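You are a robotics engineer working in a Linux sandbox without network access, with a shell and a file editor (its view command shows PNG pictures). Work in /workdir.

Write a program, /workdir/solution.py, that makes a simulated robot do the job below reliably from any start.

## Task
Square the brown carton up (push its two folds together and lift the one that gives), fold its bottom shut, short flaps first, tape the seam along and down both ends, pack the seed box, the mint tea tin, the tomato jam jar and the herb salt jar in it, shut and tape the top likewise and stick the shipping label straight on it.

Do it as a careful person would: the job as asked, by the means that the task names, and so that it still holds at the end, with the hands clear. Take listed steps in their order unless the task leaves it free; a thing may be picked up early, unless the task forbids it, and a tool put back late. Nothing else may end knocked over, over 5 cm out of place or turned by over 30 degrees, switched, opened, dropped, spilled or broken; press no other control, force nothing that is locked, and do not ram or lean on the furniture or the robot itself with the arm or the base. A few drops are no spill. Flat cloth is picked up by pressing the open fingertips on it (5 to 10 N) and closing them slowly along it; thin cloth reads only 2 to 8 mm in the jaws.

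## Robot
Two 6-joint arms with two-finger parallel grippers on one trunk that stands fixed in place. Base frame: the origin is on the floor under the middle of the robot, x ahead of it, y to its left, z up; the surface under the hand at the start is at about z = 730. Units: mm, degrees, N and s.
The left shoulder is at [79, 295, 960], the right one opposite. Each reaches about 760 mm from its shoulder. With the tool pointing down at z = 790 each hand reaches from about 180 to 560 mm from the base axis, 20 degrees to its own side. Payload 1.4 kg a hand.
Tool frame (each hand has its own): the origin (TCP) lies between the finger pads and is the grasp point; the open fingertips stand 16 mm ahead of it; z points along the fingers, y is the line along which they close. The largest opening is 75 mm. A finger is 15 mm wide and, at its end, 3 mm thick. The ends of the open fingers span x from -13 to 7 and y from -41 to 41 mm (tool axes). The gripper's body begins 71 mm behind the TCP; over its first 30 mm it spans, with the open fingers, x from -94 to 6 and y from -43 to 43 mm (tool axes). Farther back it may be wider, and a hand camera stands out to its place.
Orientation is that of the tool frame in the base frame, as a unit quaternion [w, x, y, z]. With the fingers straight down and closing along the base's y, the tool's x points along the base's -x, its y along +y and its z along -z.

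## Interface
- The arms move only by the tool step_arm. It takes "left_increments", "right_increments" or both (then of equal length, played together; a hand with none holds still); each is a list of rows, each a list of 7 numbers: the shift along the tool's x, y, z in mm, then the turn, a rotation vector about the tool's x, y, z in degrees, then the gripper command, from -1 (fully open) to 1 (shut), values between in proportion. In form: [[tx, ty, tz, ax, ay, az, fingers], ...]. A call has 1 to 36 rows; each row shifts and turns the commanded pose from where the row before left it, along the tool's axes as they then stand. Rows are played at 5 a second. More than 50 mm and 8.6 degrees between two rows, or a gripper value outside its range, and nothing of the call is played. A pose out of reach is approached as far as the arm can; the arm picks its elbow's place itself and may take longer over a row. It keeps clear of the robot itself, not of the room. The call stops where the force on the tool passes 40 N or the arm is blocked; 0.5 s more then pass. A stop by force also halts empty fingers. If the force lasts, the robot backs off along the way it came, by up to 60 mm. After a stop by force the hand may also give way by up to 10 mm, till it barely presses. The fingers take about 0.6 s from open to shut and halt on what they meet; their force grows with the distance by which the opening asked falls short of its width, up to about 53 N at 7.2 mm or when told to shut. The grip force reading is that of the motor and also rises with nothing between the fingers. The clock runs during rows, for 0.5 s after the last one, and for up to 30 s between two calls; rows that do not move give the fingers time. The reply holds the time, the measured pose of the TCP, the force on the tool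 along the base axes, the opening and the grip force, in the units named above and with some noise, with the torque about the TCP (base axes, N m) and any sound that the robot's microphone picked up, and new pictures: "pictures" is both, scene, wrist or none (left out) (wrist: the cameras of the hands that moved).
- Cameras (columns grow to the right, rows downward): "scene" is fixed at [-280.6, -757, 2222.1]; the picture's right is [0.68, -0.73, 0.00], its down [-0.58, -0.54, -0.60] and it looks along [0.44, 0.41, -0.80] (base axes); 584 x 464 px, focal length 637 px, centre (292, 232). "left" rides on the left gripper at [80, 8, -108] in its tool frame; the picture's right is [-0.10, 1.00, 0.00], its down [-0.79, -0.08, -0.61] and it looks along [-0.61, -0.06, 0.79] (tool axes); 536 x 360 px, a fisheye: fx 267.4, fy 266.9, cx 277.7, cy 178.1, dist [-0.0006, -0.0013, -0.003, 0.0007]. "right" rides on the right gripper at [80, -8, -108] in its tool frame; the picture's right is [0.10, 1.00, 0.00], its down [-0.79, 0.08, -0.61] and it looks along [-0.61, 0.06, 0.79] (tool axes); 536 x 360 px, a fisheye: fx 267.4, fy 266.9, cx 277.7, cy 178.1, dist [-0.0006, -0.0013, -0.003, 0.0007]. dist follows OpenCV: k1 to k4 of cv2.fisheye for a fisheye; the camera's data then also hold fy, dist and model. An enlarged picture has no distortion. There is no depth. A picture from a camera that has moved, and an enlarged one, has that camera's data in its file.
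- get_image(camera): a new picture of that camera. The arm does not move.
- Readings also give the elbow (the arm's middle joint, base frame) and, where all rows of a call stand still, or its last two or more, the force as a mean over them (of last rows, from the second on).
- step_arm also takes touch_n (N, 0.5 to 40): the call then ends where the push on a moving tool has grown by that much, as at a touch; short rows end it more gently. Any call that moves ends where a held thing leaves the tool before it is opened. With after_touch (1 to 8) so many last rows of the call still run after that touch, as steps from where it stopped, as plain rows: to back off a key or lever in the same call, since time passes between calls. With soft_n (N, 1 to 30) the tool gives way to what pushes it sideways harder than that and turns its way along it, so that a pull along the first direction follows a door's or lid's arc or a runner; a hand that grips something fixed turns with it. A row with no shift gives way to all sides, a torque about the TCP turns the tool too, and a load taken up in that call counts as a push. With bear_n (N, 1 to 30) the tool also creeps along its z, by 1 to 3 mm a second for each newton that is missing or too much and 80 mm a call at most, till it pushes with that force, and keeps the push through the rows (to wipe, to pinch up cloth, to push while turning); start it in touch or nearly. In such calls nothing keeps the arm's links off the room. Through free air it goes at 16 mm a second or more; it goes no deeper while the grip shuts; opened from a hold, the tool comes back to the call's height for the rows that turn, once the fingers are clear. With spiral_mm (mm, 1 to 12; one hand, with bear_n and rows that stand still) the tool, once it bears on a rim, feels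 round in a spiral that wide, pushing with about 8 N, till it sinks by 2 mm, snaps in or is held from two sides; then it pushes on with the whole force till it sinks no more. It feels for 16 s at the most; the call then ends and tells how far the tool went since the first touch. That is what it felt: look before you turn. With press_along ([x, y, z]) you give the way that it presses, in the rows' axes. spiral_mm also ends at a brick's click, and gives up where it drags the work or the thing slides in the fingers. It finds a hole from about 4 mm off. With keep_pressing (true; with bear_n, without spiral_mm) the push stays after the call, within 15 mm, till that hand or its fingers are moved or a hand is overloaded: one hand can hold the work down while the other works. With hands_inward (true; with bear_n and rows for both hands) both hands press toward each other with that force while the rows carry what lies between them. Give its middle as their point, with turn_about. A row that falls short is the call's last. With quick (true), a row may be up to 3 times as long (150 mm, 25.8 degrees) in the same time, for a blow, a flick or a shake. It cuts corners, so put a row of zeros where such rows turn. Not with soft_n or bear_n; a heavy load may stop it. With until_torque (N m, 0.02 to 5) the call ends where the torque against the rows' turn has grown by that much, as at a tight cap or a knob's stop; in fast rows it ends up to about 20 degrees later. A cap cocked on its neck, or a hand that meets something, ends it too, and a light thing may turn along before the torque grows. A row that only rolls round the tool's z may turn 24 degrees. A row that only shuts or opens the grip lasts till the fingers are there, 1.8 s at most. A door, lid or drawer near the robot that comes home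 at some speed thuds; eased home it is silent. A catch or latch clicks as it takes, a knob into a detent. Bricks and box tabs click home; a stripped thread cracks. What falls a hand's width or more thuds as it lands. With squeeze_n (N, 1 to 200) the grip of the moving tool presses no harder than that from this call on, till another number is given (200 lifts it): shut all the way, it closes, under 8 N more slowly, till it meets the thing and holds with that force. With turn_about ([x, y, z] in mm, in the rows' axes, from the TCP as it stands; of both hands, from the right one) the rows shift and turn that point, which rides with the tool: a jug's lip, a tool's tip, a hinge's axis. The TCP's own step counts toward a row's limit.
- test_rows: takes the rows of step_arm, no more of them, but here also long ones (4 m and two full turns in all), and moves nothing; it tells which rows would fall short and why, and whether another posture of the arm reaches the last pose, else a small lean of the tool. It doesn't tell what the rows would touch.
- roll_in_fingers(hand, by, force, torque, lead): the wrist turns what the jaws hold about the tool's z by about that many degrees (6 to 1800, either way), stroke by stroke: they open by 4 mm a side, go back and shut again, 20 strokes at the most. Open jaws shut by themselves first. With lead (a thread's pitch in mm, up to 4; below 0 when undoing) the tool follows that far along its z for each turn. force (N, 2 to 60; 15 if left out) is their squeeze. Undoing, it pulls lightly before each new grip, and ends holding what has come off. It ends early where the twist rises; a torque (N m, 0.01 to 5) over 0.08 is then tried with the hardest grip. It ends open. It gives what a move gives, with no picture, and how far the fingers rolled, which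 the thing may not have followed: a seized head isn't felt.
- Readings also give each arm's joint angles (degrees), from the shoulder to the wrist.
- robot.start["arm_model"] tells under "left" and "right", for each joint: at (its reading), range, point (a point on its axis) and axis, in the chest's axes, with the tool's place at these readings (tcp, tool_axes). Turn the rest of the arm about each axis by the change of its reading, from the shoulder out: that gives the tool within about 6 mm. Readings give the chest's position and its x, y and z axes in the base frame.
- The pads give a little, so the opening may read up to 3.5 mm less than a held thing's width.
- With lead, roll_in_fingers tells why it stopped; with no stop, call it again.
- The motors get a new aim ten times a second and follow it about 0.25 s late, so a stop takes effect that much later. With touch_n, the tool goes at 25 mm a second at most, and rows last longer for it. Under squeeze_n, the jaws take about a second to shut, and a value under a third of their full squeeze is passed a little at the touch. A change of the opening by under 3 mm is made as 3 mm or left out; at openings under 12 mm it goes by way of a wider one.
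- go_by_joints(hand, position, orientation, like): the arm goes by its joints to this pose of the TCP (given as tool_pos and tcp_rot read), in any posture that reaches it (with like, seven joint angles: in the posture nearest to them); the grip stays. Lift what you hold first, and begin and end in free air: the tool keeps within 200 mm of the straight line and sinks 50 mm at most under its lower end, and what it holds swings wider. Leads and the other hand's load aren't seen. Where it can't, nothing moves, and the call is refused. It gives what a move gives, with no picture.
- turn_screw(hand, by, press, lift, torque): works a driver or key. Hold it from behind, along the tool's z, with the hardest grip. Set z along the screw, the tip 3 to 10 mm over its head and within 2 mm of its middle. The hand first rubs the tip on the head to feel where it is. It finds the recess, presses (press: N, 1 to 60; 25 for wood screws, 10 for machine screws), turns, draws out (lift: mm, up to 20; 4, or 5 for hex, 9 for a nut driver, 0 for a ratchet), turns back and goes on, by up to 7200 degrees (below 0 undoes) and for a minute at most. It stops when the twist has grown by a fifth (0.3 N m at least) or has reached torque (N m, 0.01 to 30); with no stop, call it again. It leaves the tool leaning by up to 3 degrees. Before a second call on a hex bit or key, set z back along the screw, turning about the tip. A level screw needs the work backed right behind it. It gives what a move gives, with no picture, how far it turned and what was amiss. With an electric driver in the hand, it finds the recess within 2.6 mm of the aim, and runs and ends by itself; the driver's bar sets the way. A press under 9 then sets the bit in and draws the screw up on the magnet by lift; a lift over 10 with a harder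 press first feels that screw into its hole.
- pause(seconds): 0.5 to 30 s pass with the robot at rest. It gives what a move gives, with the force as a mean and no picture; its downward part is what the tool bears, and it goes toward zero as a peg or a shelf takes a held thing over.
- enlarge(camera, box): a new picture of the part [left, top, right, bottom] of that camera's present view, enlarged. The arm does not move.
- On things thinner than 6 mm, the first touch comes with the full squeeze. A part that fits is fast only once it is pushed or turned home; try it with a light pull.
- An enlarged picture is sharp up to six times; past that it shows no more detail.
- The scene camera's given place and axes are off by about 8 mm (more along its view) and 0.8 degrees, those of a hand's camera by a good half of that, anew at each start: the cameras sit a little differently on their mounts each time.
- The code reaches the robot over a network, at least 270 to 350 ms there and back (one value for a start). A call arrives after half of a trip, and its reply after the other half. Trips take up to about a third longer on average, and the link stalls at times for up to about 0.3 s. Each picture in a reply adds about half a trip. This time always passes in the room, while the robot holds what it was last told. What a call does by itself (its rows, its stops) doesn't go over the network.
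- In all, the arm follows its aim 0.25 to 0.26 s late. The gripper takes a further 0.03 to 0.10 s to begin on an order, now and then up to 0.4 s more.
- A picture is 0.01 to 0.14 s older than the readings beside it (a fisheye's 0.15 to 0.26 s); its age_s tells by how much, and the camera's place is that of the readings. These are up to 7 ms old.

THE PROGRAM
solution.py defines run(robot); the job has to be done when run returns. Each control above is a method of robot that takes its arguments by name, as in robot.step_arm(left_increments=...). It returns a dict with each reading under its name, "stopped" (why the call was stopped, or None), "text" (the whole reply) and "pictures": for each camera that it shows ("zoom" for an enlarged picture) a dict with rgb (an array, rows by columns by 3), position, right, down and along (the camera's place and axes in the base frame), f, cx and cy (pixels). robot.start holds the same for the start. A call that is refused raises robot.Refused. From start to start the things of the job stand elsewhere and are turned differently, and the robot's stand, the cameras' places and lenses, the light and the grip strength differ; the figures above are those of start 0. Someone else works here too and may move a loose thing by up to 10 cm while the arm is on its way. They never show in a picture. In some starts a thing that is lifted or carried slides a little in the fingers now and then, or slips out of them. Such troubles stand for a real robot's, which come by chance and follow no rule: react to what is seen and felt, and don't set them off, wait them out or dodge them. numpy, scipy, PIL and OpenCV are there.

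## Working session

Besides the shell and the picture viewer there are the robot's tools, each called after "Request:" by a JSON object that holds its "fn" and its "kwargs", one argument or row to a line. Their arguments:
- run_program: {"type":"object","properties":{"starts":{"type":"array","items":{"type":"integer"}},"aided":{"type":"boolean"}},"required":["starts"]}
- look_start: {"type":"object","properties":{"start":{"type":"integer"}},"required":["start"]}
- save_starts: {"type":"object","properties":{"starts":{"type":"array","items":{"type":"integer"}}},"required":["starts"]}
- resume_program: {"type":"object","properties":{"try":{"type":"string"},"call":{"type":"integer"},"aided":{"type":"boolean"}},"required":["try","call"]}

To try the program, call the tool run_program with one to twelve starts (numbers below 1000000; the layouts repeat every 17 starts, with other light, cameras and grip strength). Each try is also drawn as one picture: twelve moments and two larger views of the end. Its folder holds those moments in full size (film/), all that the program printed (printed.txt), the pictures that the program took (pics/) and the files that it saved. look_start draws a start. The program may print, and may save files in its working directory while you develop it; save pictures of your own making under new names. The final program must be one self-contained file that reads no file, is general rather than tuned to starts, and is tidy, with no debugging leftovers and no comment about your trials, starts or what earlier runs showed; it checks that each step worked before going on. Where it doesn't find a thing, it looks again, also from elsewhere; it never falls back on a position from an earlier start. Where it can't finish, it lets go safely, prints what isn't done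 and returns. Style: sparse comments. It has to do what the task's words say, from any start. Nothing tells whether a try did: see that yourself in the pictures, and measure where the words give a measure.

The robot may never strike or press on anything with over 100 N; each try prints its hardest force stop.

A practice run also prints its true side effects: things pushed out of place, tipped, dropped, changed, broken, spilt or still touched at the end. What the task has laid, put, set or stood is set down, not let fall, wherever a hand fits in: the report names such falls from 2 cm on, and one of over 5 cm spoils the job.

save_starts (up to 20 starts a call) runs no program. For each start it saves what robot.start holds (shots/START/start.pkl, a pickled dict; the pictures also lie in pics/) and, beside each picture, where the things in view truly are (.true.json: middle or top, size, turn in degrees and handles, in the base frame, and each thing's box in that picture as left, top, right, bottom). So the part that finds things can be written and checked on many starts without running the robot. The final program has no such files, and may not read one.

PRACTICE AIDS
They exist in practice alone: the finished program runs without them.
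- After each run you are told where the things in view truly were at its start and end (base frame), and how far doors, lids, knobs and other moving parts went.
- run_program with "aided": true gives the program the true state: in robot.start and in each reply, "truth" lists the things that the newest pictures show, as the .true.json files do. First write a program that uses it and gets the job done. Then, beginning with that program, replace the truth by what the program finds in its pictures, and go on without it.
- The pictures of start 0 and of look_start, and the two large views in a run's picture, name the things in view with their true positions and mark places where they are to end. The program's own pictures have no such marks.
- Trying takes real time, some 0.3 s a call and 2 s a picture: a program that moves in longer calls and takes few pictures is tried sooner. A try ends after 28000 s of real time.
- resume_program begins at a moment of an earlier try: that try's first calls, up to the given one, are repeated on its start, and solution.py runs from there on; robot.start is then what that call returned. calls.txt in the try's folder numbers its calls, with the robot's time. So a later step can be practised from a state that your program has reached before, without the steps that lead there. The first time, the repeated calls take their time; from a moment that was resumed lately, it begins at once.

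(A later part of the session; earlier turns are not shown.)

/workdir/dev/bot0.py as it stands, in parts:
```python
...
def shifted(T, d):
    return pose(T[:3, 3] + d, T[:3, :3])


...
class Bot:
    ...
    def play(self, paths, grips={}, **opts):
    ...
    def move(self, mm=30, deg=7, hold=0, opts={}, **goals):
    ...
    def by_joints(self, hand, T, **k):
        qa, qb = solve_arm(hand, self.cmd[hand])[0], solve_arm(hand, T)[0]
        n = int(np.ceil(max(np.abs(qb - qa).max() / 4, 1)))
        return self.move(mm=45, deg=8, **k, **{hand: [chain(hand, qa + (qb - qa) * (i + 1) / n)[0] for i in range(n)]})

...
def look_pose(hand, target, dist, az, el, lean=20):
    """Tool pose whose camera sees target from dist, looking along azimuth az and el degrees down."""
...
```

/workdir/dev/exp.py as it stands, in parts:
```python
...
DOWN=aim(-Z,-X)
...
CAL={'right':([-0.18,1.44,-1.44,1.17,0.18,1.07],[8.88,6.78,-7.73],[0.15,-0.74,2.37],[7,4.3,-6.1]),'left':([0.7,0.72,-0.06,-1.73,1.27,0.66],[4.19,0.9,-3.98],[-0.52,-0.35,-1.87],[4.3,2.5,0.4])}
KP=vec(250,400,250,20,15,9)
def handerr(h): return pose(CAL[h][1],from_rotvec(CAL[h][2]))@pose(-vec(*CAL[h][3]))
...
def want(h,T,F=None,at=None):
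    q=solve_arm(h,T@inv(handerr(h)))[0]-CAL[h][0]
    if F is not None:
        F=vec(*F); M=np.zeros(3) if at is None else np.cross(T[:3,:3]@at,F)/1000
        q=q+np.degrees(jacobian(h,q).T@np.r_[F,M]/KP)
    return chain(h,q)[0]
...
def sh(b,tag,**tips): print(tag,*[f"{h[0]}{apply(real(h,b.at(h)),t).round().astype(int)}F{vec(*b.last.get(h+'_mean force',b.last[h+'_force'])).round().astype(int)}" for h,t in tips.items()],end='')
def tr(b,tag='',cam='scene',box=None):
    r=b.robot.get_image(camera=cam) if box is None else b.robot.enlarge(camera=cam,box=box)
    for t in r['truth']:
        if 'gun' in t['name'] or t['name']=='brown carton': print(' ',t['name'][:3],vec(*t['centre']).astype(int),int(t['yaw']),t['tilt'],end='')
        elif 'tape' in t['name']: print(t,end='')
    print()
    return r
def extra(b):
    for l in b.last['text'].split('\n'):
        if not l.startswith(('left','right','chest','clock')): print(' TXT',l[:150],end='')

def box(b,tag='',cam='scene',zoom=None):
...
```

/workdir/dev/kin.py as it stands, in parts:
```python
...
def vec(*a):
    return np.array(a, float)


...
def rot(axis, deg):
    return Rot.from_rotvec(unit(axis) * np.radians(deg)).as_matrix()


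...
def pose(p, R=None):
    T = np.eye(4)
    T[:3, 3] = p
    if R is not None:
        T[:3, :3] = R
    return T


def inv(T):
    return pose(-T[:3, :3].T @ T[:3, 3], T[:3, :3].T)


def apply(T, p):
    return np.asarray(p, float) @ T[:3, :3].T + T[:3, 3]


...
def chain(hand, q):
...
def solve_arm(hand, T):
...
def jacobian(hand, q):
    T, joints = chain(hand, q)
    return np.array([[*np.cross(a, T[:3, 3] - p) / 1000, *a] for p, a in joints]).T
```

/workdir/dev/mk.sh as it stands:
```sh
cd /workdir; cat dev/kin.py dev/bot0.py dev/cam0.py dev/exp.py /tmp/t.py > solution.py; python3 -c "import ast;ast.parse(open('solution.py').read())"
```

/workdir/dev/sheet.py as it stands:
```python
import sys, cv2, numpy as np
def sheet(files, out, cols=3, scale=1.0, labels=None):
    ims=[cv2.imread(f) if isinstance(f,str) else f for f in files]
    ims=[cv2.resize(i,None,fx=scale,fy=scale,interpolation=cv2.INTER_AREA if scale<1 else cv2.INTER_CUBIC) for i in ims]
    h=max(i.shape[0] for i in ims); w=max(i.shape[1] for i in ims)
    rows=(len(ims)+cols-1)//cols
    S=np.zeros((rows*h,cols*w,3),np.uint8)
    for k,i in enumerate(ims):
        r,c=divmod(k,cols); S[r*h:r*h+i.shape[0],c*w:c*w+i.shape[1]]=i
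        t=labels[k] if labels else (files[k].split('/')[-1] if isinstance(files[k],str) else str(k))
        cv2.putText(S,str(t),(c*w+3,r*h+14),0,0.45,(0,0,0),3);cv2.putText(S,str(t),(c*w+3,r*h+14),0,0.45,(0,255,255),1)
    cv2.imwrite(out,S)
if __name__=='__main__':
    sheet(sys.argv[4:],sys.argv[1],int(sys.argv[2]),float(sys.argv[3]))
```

Request:
{"fn": "resume_program", "kwargs": {
  "try": "runs/038_start4",
  "call": 76,
  "aided": true
}}

```text
start 4: the program ran to its end; ended at 193 s after 28 calls; force stops 0; side effects: parcel back bottom is still touched; parcel front bottom is still touched; picture: runs/045_start4/film.png
truly, at the start (base frame, mm): brown carton middle [410.0, -137.0, 732.0], turned -90.0 degrees; seed box middle [415.0, 60.0, 745.0], turned -82.0 degrees; brown carton inside top [365.0, -137.0, 813.0], turned -90.0 degrees; mint tea tin middle [280.0, 249.0, 762.0], turned 134.0 degrees; tomato jam jar middle [281.0, 71.0, 761.0], turned -89.0 degrees; herb salt jar middle [371.0, 170.0, 759.0], turned 123.0 degrees; shipping label middle [545.0, 128.0, 805.0], turned -90.0 degrees; brown carton left bottom flap middle [323.0, -102.0, 738.0], turned to 0.0 degrees (shut 90.0, open 0.0); brown carton front bottom flap middle [319.0, -137.0, 732.0], turned to 0.0 degrees (shut 90.0, open 0.0); brown carton left wall middle [410.0, -102.0, 738.0], turned to 2.0 degrees (shut 90.0, open 0.0); brown carton back bottom flap middle [319.0, -297.0, 741.0], turned to 0.0 degrees (shut 90.0, open 0.0); brown carton left top flap middle [497.0, -102.0, 738.0], turned to 0.0 degrees (shut 90.0, open 0.0); brown carton back wall middle [410.0, -297.0, 741.0], turned to 178.0 degrees (shut 90.0, open 0.0); brown carton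 front top flap middle [501.0, -137.0, 732.0], turned to 0.0 degrees (shut 90.0, open 0.0); brown carton right bottom flap middle [323.0, -332.0, 735.0], turned to -0.0 degrees (shut 90.0, open 0.0); brown carton right wall middle [410.0, -332.0, 735.0], turned to 2.0 degrees (shut 90.0, open 0.0)
truly, at the end (base frame, mm): brown carton middle [318.0, -178.0, 861.0], turned -83.0 degrees; brown carton inside top [399.0, -168.0, 906.0], turned -83.0 degrees; mint tea tin middle [280.0, 249.0, 762.0], turned 134.0 degrees; tomato jam jar middle [281.0, 71.0, 761.0], turned -89.0 degrees; herb salt jar middle [371.0, 170.0, 759.0], turned 123.0 degrees; shipping label middle [545.0, 128.0, 805.0], turned -90.0 degrees; brown carton left bottom flap middle [390.0, -92.0, 908.0], turned to 90.0 degrees (shut 90.0, open 0.0); brown carton back bottom flap middle [440.0, -161.0, 913.0], turned to 88.1 degrees (shut 90.0, open 0.0); brown carton front bottom flap middle [358.0, -173.0, 912.0], turned to 90.3 degrees (shut 90.0, open 0.0); brown carton left wall middle [384.0, -52.0, 861.0], turned to 90.5 degrees (shut 90.0, open 0.0); brown carton right bottom flap middle [408.0, -243.0, 908.0], turned to 90.0 degrees (shut 90.0, open 0.0); brown carton back wall middle [480.0, -156.0, 861.0], turned to 89.5 degrees (shut 90.0, open 0.0); brown carton left top flap middle [384.0, -52.0, 774.0], turned to 0.0 degrees (shut 90.0, open 0.0); brown carton right wall middle [414.0, -283.0, 861.0], turned to 90.5 degrees (shut 90.0, open 0.0); brown carton back top flap middle [481.0, -156.0, 770.0], turned to -1.2 degrees (shut 90.0, open 0.0); brown carton front top flap middle [320.0, -178.0, 770.0], turned to 3.6 degrees (shut 90.0, open 0.0)
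truly, parts that move: brown carton left bottom flap turns from 90 (shut) to 0 (open) degrees: 0 at the start, 0 to 100.7 on the way, 90 at the end; brown carton front bottom flap turns from 90 (shut) to 0 (open) degrees: 0 at the start, -1.5 to 90.3 on the way, 90.3 at the end; brown carton left wall turns from 90 (shut) to 0 (open) degrees: 2 at the start, 2 to 90.7 on the way, 90.5 at the end; brown carton back bottom flap turns from 90 (shut) to 0 (open) degrees: 0 at the start, -5.5 to 90.3 on the way, 88.1 at the end; brown carton left top flap turns from 90 (shut) to 0 (open) degrees: 0 at the start, 0 to 0 on the way, 0 at the end; brown carton back wall turns from 90 (shut) to 0 (open) degrees: 178 at the start, 89.3 to 178 on the way, 89.5 at the end; brown carton front top flap turns from 90 (shut) to 0 (open) degrees: 0 at the start, -1.5 to 3.6 on the way, 3.6 at the end; brown carton right bottom flap turns from 90 (shut) to 0 (open) degrees: -0 at the start, -0 to 102.4 on the way, 90 at the end
resumed 132.2 132.2
  bw=93 [ 490 -154  861] ax[0.0, 0.0, 1.0] c[ 327 -167  861]y-83 bb=-6 lb=43 rb=45
45 l[443 -76 947]F[ 2 -1  0] r[377 -93 917]F[-2  0  6]  bw=89 [ 486 -154  862] ax[0.0, 0.0, 1.0] c[ 325 -179  861]y-82 bb=43 lb=90 rb=95
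over l[429 -79 921]F[0 0 1] r[ 437 -159  933]F[0 0 3]  bw=89 [ 486 -157  864] ax[-0.01, 0.0, 1.0] c[ 323 -180  861]y-83 bb=76 lb=89 rb=89
pin l[ 330 -123  972]F[0 0 1] r[ 431 -162  914]F[ 2  1 18]  bw=90 [ 481 -156  861] ax[0.0, 0.0, 1.0] c[ 319 -178  861]y-83 bb=90 ft=3 lb=90 rb=90
f20 l[ 363 -118  970]F[-8  1  2] r[ 437 -162  914]F[ 3  2 18]  bw=90 [ 487 -155  861] ax[0.0, 0.0, 1.0] c[ 325 -178  861]y-83 bb=90 bt=4 fb=12 lb=90 rb=90
f90 l[ 403 -111  906]F[ 0  0 17] r[ 430 -162  914]F[ 1  0 18]  bw=90 [ 480 -156  861] ax[0.0, 0.0, 1.0] c[ 318 -179  861]y-83 bb=90 fb=90 ft=4 lb=90 rb=90
free l[ 406 -111  907]F[ 0 -1 17] r[ 439 -164  972]F[ 0  0 -2]  bw=90 [ 480 -156  861] ax[0.0, 0.0, 1.0] c[ 318 -178  861]y-83 bb=88 fb=90 ft=4 lb=90 rb=90
```

```bash
cd /workdir; python3 dev/sheet.py dev/v/a.png 3 0.6 $(ls runs/045_start4/pics/*zoom*.png | tail -6)
```

```text
(no output)
```

View /workdir/dev/v/a.png

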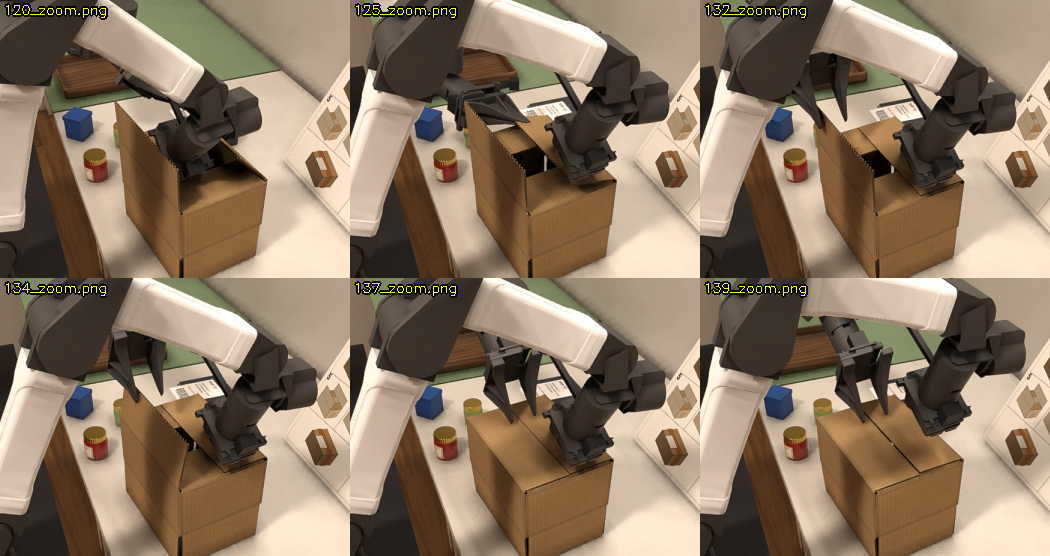

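```bash
cd /workdir
tail -3 runs/045_start4/calls.txt; for r in 024 027 031; do echo "--- $r"; awk '/^FROM/{p=1} p' runs/${r}_start4/solution.py; cat runs/${r}_start4/printed.txt; done; ls runs/004_start4/pics | head -30; ls dev/v
```

```text
102 190.3 s enlarge
103 192.4 s step_arm
104 192.7 s enlarge
--- 024
FROM='019_start4'
def tr(b,tag,cam='scene',box=None):
    r=b.robot.get_image(camera=cam) if box is None else b.robot.enlarge(camera=cam,box=box)
    for t in r['truth']:
        if 'tape' in t['name'] or t['name']=='brown carton': print('  ',{k:v for k,v in t.items() if k not in('box','foot_top_z')},end='')
    print()
    return r
def extra(b):
    for l in b.last['text'].split('\n'):
        if not l.startswith(('left','right','chest','clock')): print('   TXT',l[:200])
def main(b):
    G0=pose((444,-550,759),rot(Z,5))
    grasp=pose((-72,-17,-2),DOWN); ROL=vec(141.5,-49,0); rol=apply(inv(grasp),ROL)
    tl=vec(4,-3,16)
    Lp=lambda z,F=None: want('left',tipat((408,-58,z),rot(X,-40)@rot(Y,-10)@DOWN,tl),F,tl)
    T=want('right',G0@grasp)
    b.grip['right']=-1
    b.move(right=shifted(T,vec(0,0,170)),left=Lp(930))
    b.move(right=shifted(T,vec(0,0,40)),left=Lp(905),hold=2)
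    b.move(right=T,left=Lp(896),hold=3,mm=10);sh(b,'pre',right=vec(0,0,0),left=tl);print()
    b.jaws('right',0,hold=6);print(b.last['right_width'],b.last['right_grasp_force'])
    b.move(right=shifted(T,vec(0,0,30)),left=Lp(896,(0,0,-10)),hold=5,mm=8);sh(b,'lift',right=rol,left=tl);print(b.last['right_ft_torque']);tr(b,'')
    def g(x,y,az,F=None): return want('right',pose((x,y,785),rot(Z,az))@pose(-ROL)@grasp,F,rol)
    b.move(right=[g(520,-470,40),g(400,-360,100),g(370,-315,110)],mm=20,deg=5,hold=3);sh(b,'near',right=rol);tr(b,'')
    b.move(right=g(370,-296,110),mm=4,hold=3);sh(b,'t0',right=rol);extra(b);print()
    b.move(right=g(370,-296,110,(0,4,0)),mm=4,hold=3);sh(b,'t4',right=rol);extra(b);tr(b,'','right')
    for x in (390,415,440):
        b.move(right=g(x,-296,110,(0,4,0)),mm=4,hold=3);sh(b,x,right=rol);extra(b);print()
    tr(b,'');tr(b,'','right')
    for x,y in ((450,-310),(470,-325)):
        b.move(right=g(x,y,110),mm=4,hold=3);sh(b,x,right=rol);extra(b);print()
    tr(b,'');tr(b,'','right')
resumed 78.8 78.8
pre r[ 375 -573  759]F[0 0 1] l[406 -58 898]F[0 0 2]
21.8 59.0
lift r[ 586 -587  780]F[ 1  0 -6] l[407 -59 895]F[-2  1  9][-0.12, 0.33, -0.05]
   {'name': 'brown carton', 'centre': [408.0, -165.0, 732.0], 'size': [230.0, 101.0, 4.0], 'yaw': -90.0, 'tilt': 0}   {'name': 'red tape gun', 'centre': [439.0, -549.0, 778.0], 'size': [307.0, 125.0, 58.0], 'yaw': 5.0, 'tilt': 1, 'handles': [[347.0, -574.0, 781.0]]}
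IK! right (array([ -28.1,   35.6,  104.6,   38.2,   90.4, -141.7]), np.float64(-23.686271156367553))
REACH righ joint 6 at its end (1 is at the shoulder); short by 4.0 mm and 4.0 degrees)
near r[ 453 -372  780]F[ 0  1 -5]   {'name': 'brown carton', 'centre': [408.0, -165.0, 732.0], 'size': [230.0, 101.0, 4.0], 'yaw': -90.0, 'tilt': 0}   {'name': 'red tape gun', 'centre': [380.0, -506.0, 777.0], 'size': [307.0, 125.0, 58.0], 'yaw': 80.0, 'tilt': 2, 'handles': [[380.0, -601.0, 779.0]]}
IK! right (array([ -27.6,   35.3,  105.1,   38. ,   90.4, -141.2]), np.float64(-23.1828663633774))
t0 r[ 462 -355  779]F[ 2 -1 -5]
IK! right (array([ -25.4,   34.1,  107.3,   37.5,   89.7, -138.9]), np.float64(-20.899790367419854))
t4 r[ 464 -348  783]F[ 3 -2 -5]   {'name': 'brown carton', 'centre': [408.0, -165.0, 732.0], 'size': [230.0, 101.0, 4.0], 'yaw': -90.0, 'tilt': 0}   {'name': 'red tape gun', 'centre': [391.0, -483.0, 776.0], 'size': [307.0, 125.0, 58.0], 'yaw': 80.0, 'tilt': 1, 'handles': [[392.0, -579.0, 776.0]]}
IK! right (array([ -25. ,   34.7,  106.4,   38.6,   88.2, -138.3]), np.float64(-20.258317115623072))
390 r[ 483 -359  785]F[-3  1 -3]
IK! right (array([ -23.7,   37.9,  100.6,   41.1,   88.2, -137. ]), np.float64(-18.997467627279434))
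415 r[ 505 -371  785]F[-4  2 -3]
IK! right (array([ -22.3,   42.1,   92.9,   44.6,   88.2, -135.6]), np.float64(-17.593835474562013))
440 r[ 527 -384  785]F[-4  2 -4]
   {'name': 'brown carton', 'centre': [408.0, -165.0, 732.0], 'size': [230.0, 101.0, 4.0], 'yaw': -90.0, 'tilt': 0}   {'name': 'red tape gun', 'centre': [456.0, -519.0, 780.0], 'size': [307.0, 125.0, 58.0], 'yaw': 80.0, 'tilt': 2, 'handles': [[457.0, -615.0, 781.0]]}
   {'name': 'brown carton', 'centre': [408.0, -165.0, 732.0], 'size': [230.0, 101.0, 4.0], 'yaw': -90.0, 'tilt': 0}   {'name': 'red tape gun', 'centre': [456.0, -519.0, 780.0], 'size': [307.0, 125.0, 58.0], 'yaw': 80.0, 'tilt': 2, 'handles': [[457.0, -615.0, 781.0]]}
IK! right (array([ -22.7,   49.1,   79.8,   49.6,   90.5, -136.3]), np.float64(-18.3298451478245))
450 r[ 528 -408  781]F[-1  1 -3]
IK! right (array([ -23.4,   54.8,   68.9,   54.7,   90.5, -137.1]), np.float64(-19.05540661994968))
470 r[ 538 -431  781]F[-5  3 -4]
   {'name': 'brown carton', 'centre': [408.0, -165.0, 732.0], 'size': [230.0, 101.0, 4.0], 'yaw': -90.0, 'tilt': 0}   {'name': 'red tape gun', 'centre': [468.0, -563.0, 780.0], 'size': [307.0, 125.0, 58.0], 'yaw': 80.0, 'tilt': 2, 'handles': [[469.0, -658.0, 783.0]]}
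   {'name': 'brown carton', 'centre': [408.0, -165.0, 732.0], 'size': [230.0, 101.0, 4.0], 'yaw': -90.0, 'tilt': 0}   {'name': 'red tape gun', 'centre': [468.0, -563.0, 780.0], 'size': [307.0, 125.0, 58.0], 'yaw': 80.0, 'tilt': 2, 'handles': [[469.0, -658.0, 783.0]]}
--- 027
FROM='024_start4'
def main(b):
    grasp=pose((-72,-17,-2),DOWN); ROL=vec(141.5,-49,0)
    tl=vec(4,-3,16)
    Lp=lambda z,F=None: want('left',tipat((408,-58,z),rot(X,-40)@rot(Y,-10)@DOWN,tl),F,tl)
    G=pose((440,-490,759),rot(Z,62))
    b.move(right=want('right',shifted(G,vec(0,0,25))@grasp),mm=20,deg=5)
    b.move(right=want('right',G@grasp),mm=6,hold=3)
    b.jaws('right',60,hold=4)
    b.move(right=want('right',shifted(G,vec(0,0,70))@grasp));tr(b,'down')
    grasp=pose((-48,-17,-2),rot(Z,180)@DOWN); rol=apply(inv(grasp),ROL)
    b.by_joints('right',want('right',shifted(G,vec(0,0,70))@grasp))
    b.move(right=want('right',G@grasp),mm=10,hold=3)
    b.jaws('right',0,hold=6);print(b.last['right_width'])
    def g(x,y,az,F=(0,0,0),z=790):
        return want('right',pose((x,y,z),rot(Z,az))@pose(-ROL)@grasp,vec(*F)+(0,0,1.7),rol)
    b.move(right=want('right',shifted(G,vec(0,0,30))@grasp),left=Lp(896,(0,0,-20)),mm=8)
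    b.move(right=[g(480,-350,90),g(385,-315,120)],mm=20,deg=5,hold=3);sh(b,'near',right=rol);tr(b,'','right')
    b.move(right=g(385,-294,120),mm=4,hold=3);sh(b,'t',right=rol);tr(b,'','right')
    for F in (5,10,15):
        b.move(right=g(385,-294,120,(0,F,0)),mm=4,hold=3);sh(b,F,right=rol);extra(b);tr(b,'','right')
    for x in (410,440):
        b.move(right=g(x,-294,120,(0,12,0)),mm=4,hold=3);sh(b,x,right=rol);extra(b);print()
    tr(b,'','right')
    for x,y in ((440,-296),(450,-310),(470,-325)):
        b.move(right=g(x,y,120),mm=4,hold=3);sh(b,x,right=rol);extra(b);print()
    tr(b,'','right')
resumed 90.6 90.6
  bro [ 408 -165  732] -90 0  red [ 440 -495  759] 61 0
21.8
near r[ 391 -316  784]F[ 2 -1 -4]  bro [ 408 -165  732] -90 0  red [ 422 -470  782] 119 1
t r[ 385 -296  784]F[ 4 -2 -5]  bro [ 408 -165  732] -90 0  red [ 420 -450  782] 120 1
5 r[ 391 -290  786]F[ 0 -3 -5]  bro [ 408 -165  732] -90 0  red [ 423 -447  783] 119 2
10 r[ 394 -289  787]F[-3 -5 -5]  bro [ 409 -165  732] -90 0  red [ 424 -446  783] 119 2
15 r[ 396 -285  787]F[  2 -13  -4]  bro [ 409 -164  732] -90 0  red [ 423 -445  782] 118 2
410 r[ 430 -281  791]F[ 1 -8 -4]
440 r[ 466 -276  794]F[-5 -2 -5]
  bro [ 423 -156  732] -83 0  red [ 488 -435  788] 116 3
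440 r[ 445 -294  785]F[ 2 -1 -4]
IK! right (array([-25.6,  81.2,  15.2,  83.8,  88.3,  30.8]), np.float64(-0.10047188888694336))
450 r[ 455 -307  787]F[-3  2 -4]
IK! right (array([-26.1,  81.5,  15.2,  83.4,  88.3,  30.3]), np.float64(-0.10045921328787699))
470 r[ 453 -312  784]F[-2  1 -3]
  bro [ 423 -156  732] -82 0  red [ 487 -465  783] 120 3
--- 031
FROM='027_start4'
def main(b):
    ROL=vec(141.5,-49,0)
    grasp=pose((-48,-17,-2),rot(Z,180)@DOWN); rol=apply(inv(grasp),ROL)
    def g(x,y,az,F=(0,0,0),z=820):
        return want('right',pose((x,y,z),rot(Z,az))@pose(-ROL)@grasp,vec(*F)+(0,0,1.7),rol)
    B=[290,240,410,335]
    b.move(right=g(362,-315,140),mm=15,deg=5)
    b.move(right=g(362,-294,140),mm=4,hold=2)
    b.move(right=g(362,-294,140,(0,9,0)),mm=4,hold=5);sh(b,'F',right=rol);extra(b);tr(b,box=B)
    b.move(right=g(385,-294,135,(0,9,0)),mm=2,hold=3);sh(b,'mv',right=rol);extra(b);tr(b,box=B)
    b.move(right=g(430,-292,120,(0,9,0)),mm=3,hold=3);sh(b,'mv',right=rol);extra(b);tr(b,box=B)
    b.move(right=g(350,-292,120,(0,9,0)),mm=3,hold=3);sh(b,'back',right=rol);extra(b);tr(b,box=B)
    b.move(right=g(380,-292,120,(0,22,0)),mm=3,hold=3);sh(b,'hard',right=rol);extra(b);tr(b,box=B)
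    b.move(right=g(400,-320,120),mm=3,hold=3);sh(b,'off',right=rol);extra(b);tr(b,box=B)
resumed 121.0 121.0
F r[ 371 -288  814]F[ 2 -8 -4]  bro [ 408 -165  732] -90 0  red [ 451 -429  812] 139 2
mv r[ 396 -287  815]F[-6 -4 -4]  bro [ 408 -165  732] -90 0  red [ 465 -434  815] 134 3
mv r[ 438 -287  818]F[-2 -6 -4]  bro [ 409 -165  732] -90 0  red [ 469 -445  815] 120 2
back r[ 366 -284  813]F[ 4 -7 -6]  bro [ 402 -161  732] -93 0  red [ 390 -442  808] 117 2
hard r[ 401 -277  818]F[ -2 -15  -4]  bro [ 412 -155  732] -89 0  red [ 422 -440  812] 117 2
off r[ 408 -319  817]F[-4  3 -4]  bro [409 -58 732] -85 0  red [ 442 -472  814] 120 3
000_left.json
000_left.png
000_right.json
000_right.png
000_scene.json
000_scene.png
005_right.json
005_right.png
006_zoom.json
006_zoom.png
011_right.json
011_right.png
012_zoom.json
012_zoom.png
016_right.json
016_right.png
017_zoom.json
017_zoom.png
021_right.json
021_right.png
022_zoom.json
022_zoom.png
026_right.json
026_right.png
027_zoom.json
027_zoom.png
031_right.json
031_right.png
032_zoom.json
032_zoom.png
a.png
b.png
```

```bash
cd /workdir; python3 dev/sheet.py dev/v/a.png 3 0.8 runs/004_start4/pics/*zoom.png
```

```text
(no output)
```

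View /workdir/dev/v/a.png

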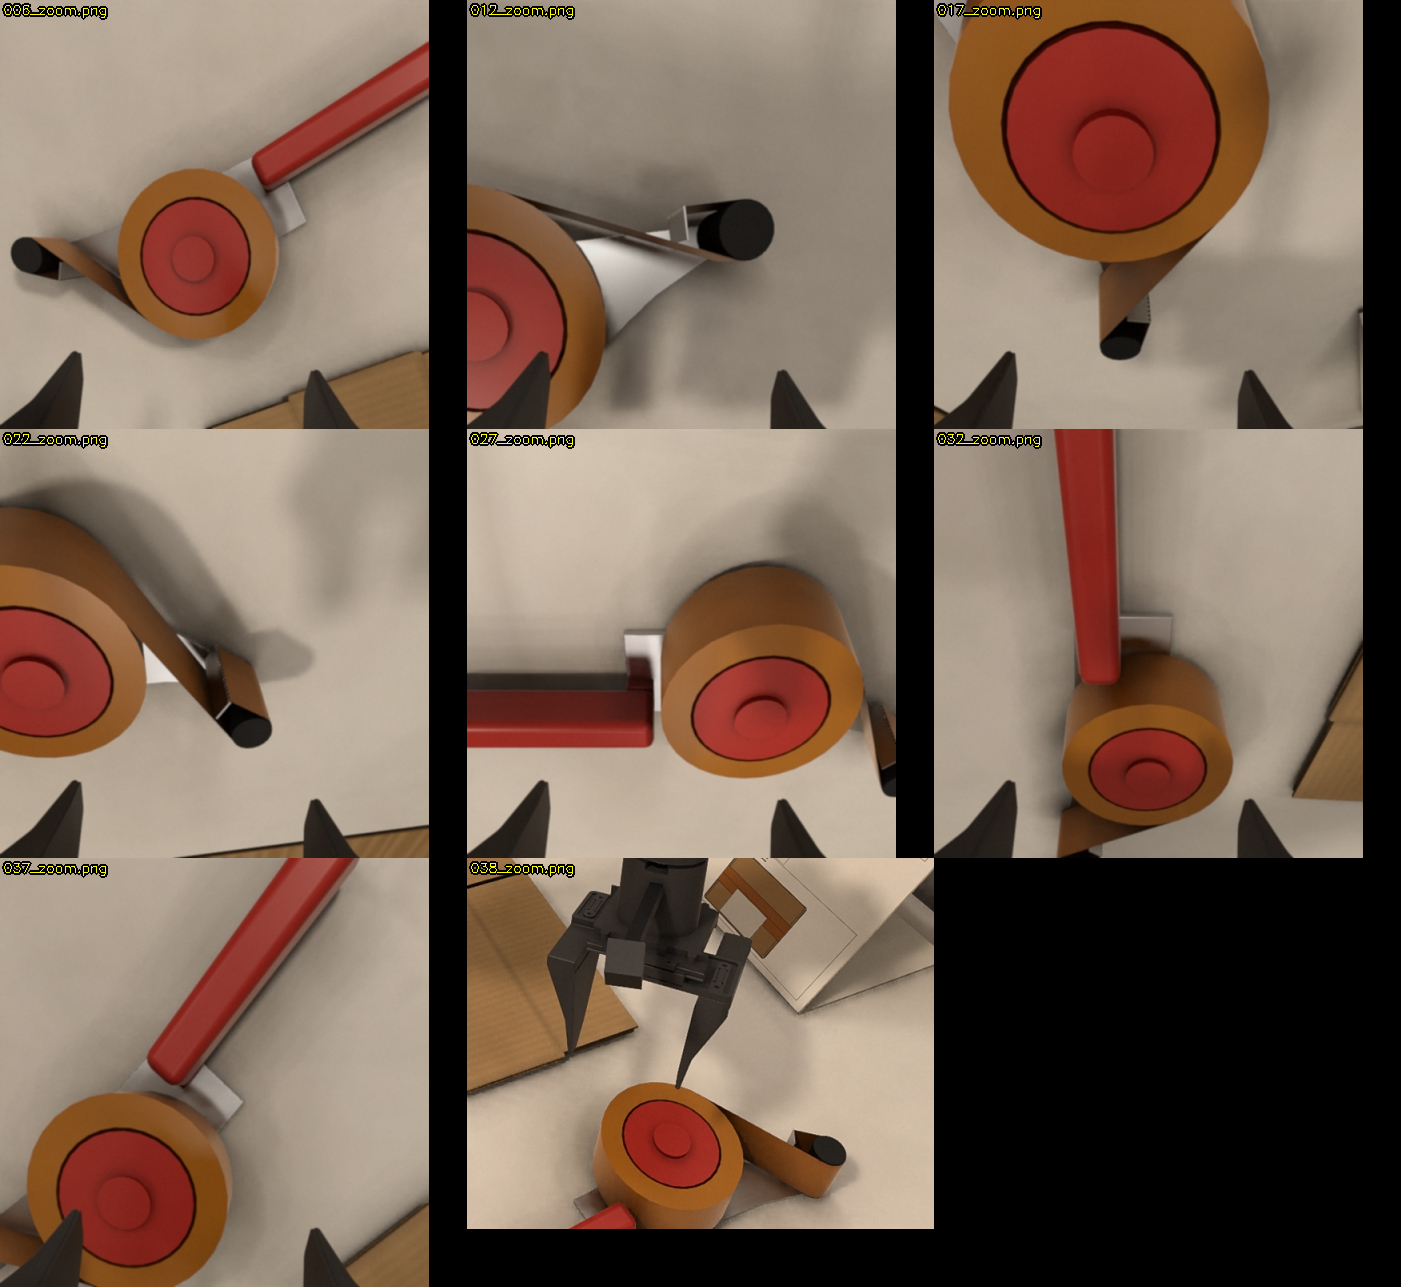

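```bash
cd /workdir; cat >> dev/exp.py <<'EOF'
ROL=vec(141.5,-49,0); GR=pose((-48,-17,-2),rot(Z,180)@DOWN); RG=np.array([[0,0,-1.],[0,-1,0],[-1,0,0]]).T
def gun_at(C,y,z,phi,x=0): return C@pose((x,y,z),rot(X,phi-90)@RG)@pose(-ROL)
def want2(h,T,loads):
    q=solve_arm(h,T@inv(handerr(h)))[0]-CAL[h][0]; W=np.zeros(6)
    for F,at in loads: W+=np.r_[F,np.cross(T[:3,:3]@at,F)/1000]
    return chain(h,q+np.degrees(jacobian(h,q).T@W/KP))[0]
def gun_cmd(G,F=(0,0,0)): return want2('right',G@GR,[(vec(*F),apply(inv(GR),ROL)),(vec(0,0,4.5),apply(inv(GR),vec(10,0,0)))])
EOF
cat > /tmp/s.py <<'EOF'
exec(open('dev/kin.py').read());exec(open('dev/exp.py').read())
G0=pose((444,-550,759),rot(Z,5))
for d in (0,10,20,30): print(d,solve_arm('right',G0@GR@pose((0,0,0),rot(Z,-d)))[0].round())
for c in ((399,-167,7),(399,-167,0),(399,-167,20),(440,-167,7),(440,-100,7),(380,-235,7)):
  C=pose((c[0],c[1],914.5),rot(Z,c[2])); print(c)
  for y,z,ph in ((-131,-55,135),(-131,-55,110),(-131,0,110),(-118,12,100),(0,12,90),(0,12,60),(118,12,45),(131,-55,40),(131,-55,65),(190,12,90),(190,12,150)):
    q,m=solve_arm('right',gun_at(C,y,z,ph)@GR); print(int(m),end=' ')
    if c==(399,-167,7): print((y,z,ph),q.round())
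  print()
EOF
python3 /tmp/s.py
```

```text
0 [-43.  44.  98.  39.  90. 132.]
10 [-44.  45.  96.  40.  90. 121.]
20 [-44.  46.  93.  41.  90. 111.]
30 [-44.  47.  91.  42.  90. 101.]
(399, -167, 7)
16 (-131, -55, 135) [-43.  15. 147. -72.  40.  45.]
22 (-131, -55, 110) [-32. -12. 152. -50.  51.  20.]
31 (-131, 0, 110) [-32. -20. 144. -33.  51.  20.]
32 (-118, 12, 100) [-21. -30. 142. -23.  62.  10.]
32 (0, 12, 90) [ 24. -34. 142. -18. 107.   0.]
38 (0, 12, 60) [ 51. -17. 136. -29. 134. -30.]
26 (118, 12, 45) [ 69.  16. 111. -37. 152. -45.]
24 (131, -55, 40) [ 71.  30. 112. -52. 154. -50.]
30 (131, -55, 65) [ 64.   9. 128. -46. 147. -25.]
35 (190, 12, 90) [ 60.  -6. 124. -28. 143.   0.]
7 (190, 12, 150) [ 25.  -9. 167. -68. 108.  60.]

(399, -167, 0)
13 16 26 29 33 36 21 20 25 28 8 
(399, -167, 20)
23 36 38 41 33 32 34 29 34 41 8 
(440, -167, 7)
19 29 37 38 37 43 31 29 36 41 15 
(440, -100, 7)
16 24 33 36 42 42 27 26 31 35 19 
(380, -235, 7)
19 28 34 35 29 29 27 25 32 39 0 
```

```bash
cd /workdir; cat > /tmp/t.py <<'EOF'
FROM='045_start4'
def main(b):
    C=pose((399,-167,914.5),rot(Z,7)); rol=apply(inv(GR),ROL); B=[180,80,420,320]
    G0=pose((444,-550,759),rot(Z,5)); T=G0@GR@pose((0,0,0),rot(Z,-22))
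    b.grip['right']=-1
    b.move(right=shifted(b.cmd['right'],vec(0,-120,30)))
    b.by_joints('right',want('right',shifted(T,vec(0,0,150))))
    b.move(right=[want('right',shifted(T,vec(0,0,40))),want('right',T)],mm=20,hold=2)
    b.play({'right':[b.cmd['right']]*9},grips={'right':[-.6,-.3,-.1,.1,.3,.6,1]});print(b.last['right_width']);tr(b)
    G=T@inv(GR)
    b.move(right=[gun_cmd(shifted(G,vec(0,0,40))),gun_cmd(shifted(G,vec(20,20,230)))],mm=25)
    b.by_joints('right',gun_cmd(gun_at(C,-230,10,110)))
    def s(tag): sh(b,tag,right=rol);extra(b);tr(b,box=B)
    def go(*P,F=(0,0,0),mm=5,hold=2): b.move(right=[gun_cmd(gun_at(C,*p),C[:3,:3]@F) for p in P],mm=mm,deg=4,hold=hold)
    go((-150,-55,120),mm=15);s('near')
    go((-130.5,-55,120));go((-130.5,-55,120),F=(0,7,0));s('wall')
    go((-130.5,-5,115),F=(0,7,0));s('up')
    b.move(right=[gun_cmd(gun_at(C,-118.5-12*np.cos(a),12*np.sin(a),115-a*10),C[:3,:3]@vec(0,7*np.cos(a),-9*np.sin(a))) for a in np.radians([0,20,45,70,90])],mm=3)
    go((-80,12,95),F=(0,0,-9));s('top')
    go((-20,12,90),F=(0,0,-9));s('mid');box(b)
EOF
sh dev/mk.sh; python3 dev/dry.py 045_start4 103
```

```text
IK! right (array([-16.4,  32.9,  63.3,  94.5,  62. ,  62. ]), np.float64(-6.461131399488053))
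IK! right (array([-19. ,  32.8,  64.8,  91.9,  64.4,  65.9]), np.float64(-3.9250102066937558)) | IK problems: 2
```

Request:
{"fn": "resume_program", "kwargs": {
  "try": "runs/045_start4",
  "call": 103,
  "aided": true
}}

```text
start 4: the program ran to its end; ended at 239 s after 20 calls; force stops 0; side effects: parcel back bottom is still touched; parcel front bottom is still touched; parcel gun is still touched; picture: runs/046_start4/film.png
truly, at the start (base frame, mm): brown carton middle [410.0, -137.0, 732.0], turned -90.0 degrees; seed box middle [415.0, 60.0, 745.0], turned -82.0 degrees; brown carton inside top [365.0, -137.0, 813.0], turned -90.0 degrees; mint tea tin middle [280.0, 249.0, 762.0], turned 134.0 degrees; tomato jam jar middle [281.0, 71.0, 761.0], turned -89.0 degrees; herb salt jar middle [371.0, 170.0, 759.0], turned 123.0 degrees; shipping label middle [545.0, 128.0, 805.0], turned -90.0 degrees; brown carton left bottom flap middle [323.0, -102.0, 738.0], turned to 0.0 degrees (shut 90.0, open 0.0); brown carton front bottom flap middle [319.0, -137.0, 732.0], turned to 0.0 degrees (shut 90.0, open 0.0); brown carton left wall middle [410.0, -102.0, 738.0], turned to 2.0 degrees (shut 90.0, open 0.0); brown carton back bottom flap middle [319.0, -297.0, 741.0], turned to 0.0 degrees (shut 90.0, open 0.0); brown carton left top flap middle [497.0, -102.0, 738.0], turned to 0.0 degrees (shut 90.0, open 0.0); brown carton back wall middle [410.0, -297.0, 741.0], turned to 178.0 degrees (shut 90.0, open 0.0); brown carton front top flap middle [501.0, -137.0, 732.0], turned to 0.0 degrees (shut 90.0, open 0.0); brown carton right bottom flap middle [323.0, -332.0, 735.0], turned to -0.0 degrees (shut 90.0, open 0.0);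 brown carton right wall middle [410.0, -332.0, 735.0], turned to 2.0 degrees (shut 90.0, open 0.0)
truly, at the end (base frame, mm): brown carton middle [332.0, -172.0, 861.0], turned -83.0 degrees; mint tea tin middle [280.0, 249.0, 762.0], turned 134.0 degrees; tomato jam jar middle [281.0, 71.0, 761.0], turned -89.0 degrees; herb salt jar middle [371.0, 170.0, 759.0], turned 123.0 degrees; shipping label middle [545.0, 128.0, 805.0], turned -90.0 degrees; brown carton left bottom flap middle [404.0, -86.0, 907.0], turned to 90.0 degrees (shut 90.0, open 0.0); brown carton front bottom flap middle [372.0, -167.0, 911.0], turned to 90.3 degrees (shut 90.0, open 0.0); brown carton back bottom flap middle [454.0, -156.0, 913.0], turned to 87.5 degrees (shut 90.0, open 0.0); red tape gun middle [404.0, -242.0, 1068.0], turned -93.0 degrees; brown carton left wall middle [399.0, -45.0, 861.0], turned to 90.5 degrees (shut 90.0, open 0.0); brown carton back wall middle [494.0, -151.0, 861.0], turned to 89.5 degrees (shut 90.0, open 0.0); brown carton right bottom flap middle [422.0, -237.0, 907.0], turned to 90.0 degrees (shut 90.0, open 0.0); brown carton left top flap middle [399.0, -45.0, 773.0], turned to 0.0 degrees (shut 90.0, open 0.0); brown carton back top flap middle [487.0, -151.0, 770.0], turned to 9.5 degrees (shut 90.0, open 0.0); brown carton front top flap middle [326.0, -173.0, 770.0], turned to -7.5 degrees (shut 90.0, open 0.0); brown carton right wall middle [427.0, -277.0, 861.0], turned to 90.5 degrees (shut 90.0, open 0.0)
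truly, parts that move: brown carton left bottom flap turns from 90 (shut) to 0 (open) degrees: 0 at the start, 0 to 100.7 on the way, 90 at the end; brown carton front bottom flap turns from 90 (shut) to 0 (open) degrees: 0 at the start, -1.5 to 90.3 on the way, 90.3 at the end; brown carton left wall turns from 90 (shut) to 0 (open) degrees: 2 at the start, 2 to 90.7 on the way, 90.5 at the end; brown carton back bottom flap turns from 90 (shut) to 0 (open) degrees: 0 at the start, -5.5 to 90.3 on the way, 87.5 at the end; brown carton left top flap turns from 90 (shut) to 0 (open) degrees: 0 at the start, 0 to 0 on the way, 0 at the end; brown carton back wall turns from 90 (shut) to 0 (open) degrees: 178 at the start, 89.3 to 178 on the way, 89.5 at the end; brown carton front top flap turns from 90 (shut) to 0 (open) degrees: 0 at the start, -7.8 to 3.6 on the way, -7.5 at the end; brown carton right bottom flap turns from 90 (shut) to 0 (open) degrees: -0 at the start, -0 to 102.4 on the way, 90 at the end
resumed 192.4 192.4
IK! right (array([-16.4,  32.9,  63.3,  94.5,  62. ,  62. ]), np.float64(-6.461131399488053))
REACH righ oint 4 at its end (1 is at the shoulder); short by 12.0 mm and 0.0 degrees)
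21.8
  bro [ 318 -178  861] -83 90  red [ 436 -536  759] 27 0
near r[ 410 -316  858]F[ 0  0 -2]  bro [ 318 -178  861] -83 90  red [ 431 -426  958] 97 91
wall r[ 411 -295  859]F[ 2 -9 -4]  bro [ 318 -178  861] -83 90  red [ 431 -409  958] 95 91
up r[ 412 -289  914]F[ 1 -7 -7] TXT heard: rip, rip  bro [ 317 -175  864] -83 90  red [ 429 -399 1018] 93 92
top r[ 406 -252  923]F[-1 -2  6]  bro [ 332 -172  861] -83 90  red [ 414 -310 1062] 104 90
mid r[ 398 -195  924]F[-2 -2  4]  bro [ 332 -172  861] -83 90  red [ 404 -242 1068] -92 90
  bw=90 [ 494 -151  861] ax[0.0, 0.0, 1.0] c[ 332 -172  861]y-83 bb=88 bt=10 fb=90 ft=-8 lb=90 rb=90
```

```bash
cd /workdir; python3 dev/sheet.py dev/v/a.png 3 0.9 $(ls runs/046_start4/pics/*zoom*.png | tail -5)
```

```text
(no output)
```

View /workdir/dev/v/a.png

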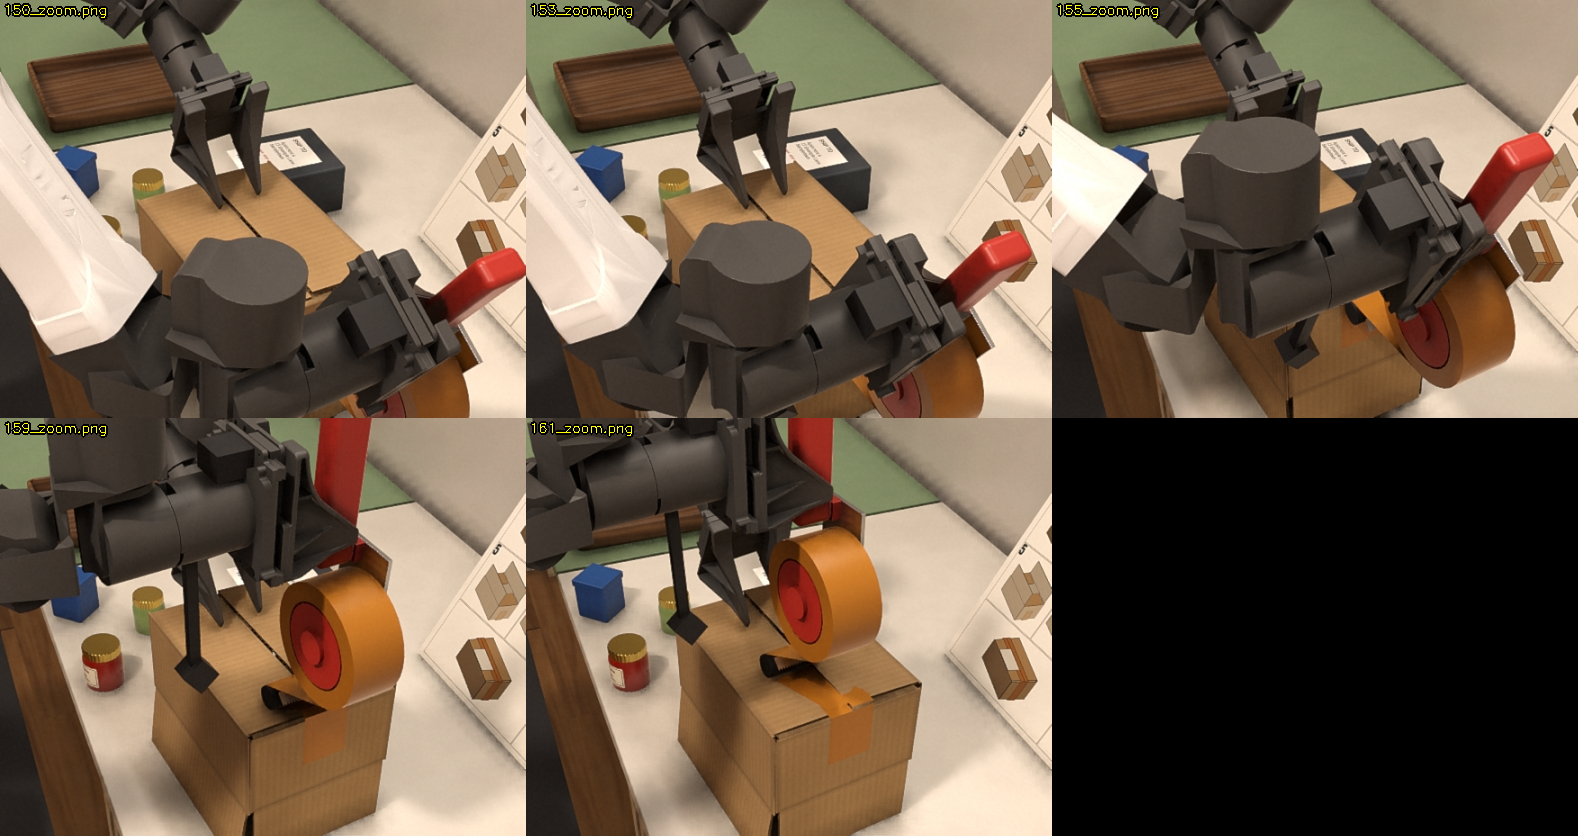

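```bash
cd /workdir
tail -3 runs/046_start4/calls.txt; cat > /tmp/t.py <<'EOF'
FROM='046_start4'
def main(b):
    C=pose((409,-162,914),rot(Z,7)); rol=apply(inv(GR),ROL); B=[150,60,420,330]
    def s(tag,cam='scene',zoom=B):
        sh(b,tag,right=rol);extra(b);r=b.robot.enlarge(camera=cam,box=zoom) if zoom else b.robot.get_image(camera=cam)
        T={t['name']:t for t in r['truth']}
        print(*[f"{n[13:16]}{vec(*t['centre']).astype(int)}{t.get('now','')}" for n,t in T.items() if n in('brown carton left wall','brown carton front bottom flap','brown carton back bottom flap')])
    def go(*P,F=(0,0,0),mm=5,hold=2): b.move(right=[gun_cmd(gun_at(C,*p),C[:3,:3]@F) for p in P],mm=mm,deg=4,hold=hold)
    b.move(left=shifted(b.cmd['left'],vec(0,10,40)),mm=8,hold=1);s('off')
    m,T=look_pose('left',vec(395,-45,880),270,-112,18);print(m)
    b.move(left=shifted(b.cmd['left'],vec(40,150,20)))
    b.by_joints('left',T)
    go((40,12,80),F=(0,0,-10));s('40','left',None)
    go((112,12,48),F=(0,0,-10));s('edge','left',None)
    b.move(right=[gun_cmd(gun_at(C,118.5+12*np.sin(a),12*np.cos(a),45),C[:3,:3]@vec(0,-3*np.sin(a),-6*np.cos(a))) for a in np.radians([0,20,45,70,90])],mm=3,hold=2);s('over','left',None)
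    go((120,-55,42),F=(0,-3,0),mm=3);s('down','left',None)
    go((122,-55,58),F=(0,-3,0));s('58','left',None)
    go((130,-58,72),F=(0,-3,0));s('72','left',None)
    go((170,-60,72));s('away','left',None)
EOF
sh dev/mk.sh; python3 dev/dry.py 046_start4 $(grep step_arm runs/046_start4/calls.txt | tail -1 | cut -d' ' -f1)
```

```text
121 238.1 s step_arm
122 238.4 s enlarge
123 238.8 s get_image
 | IK problems: 0
```

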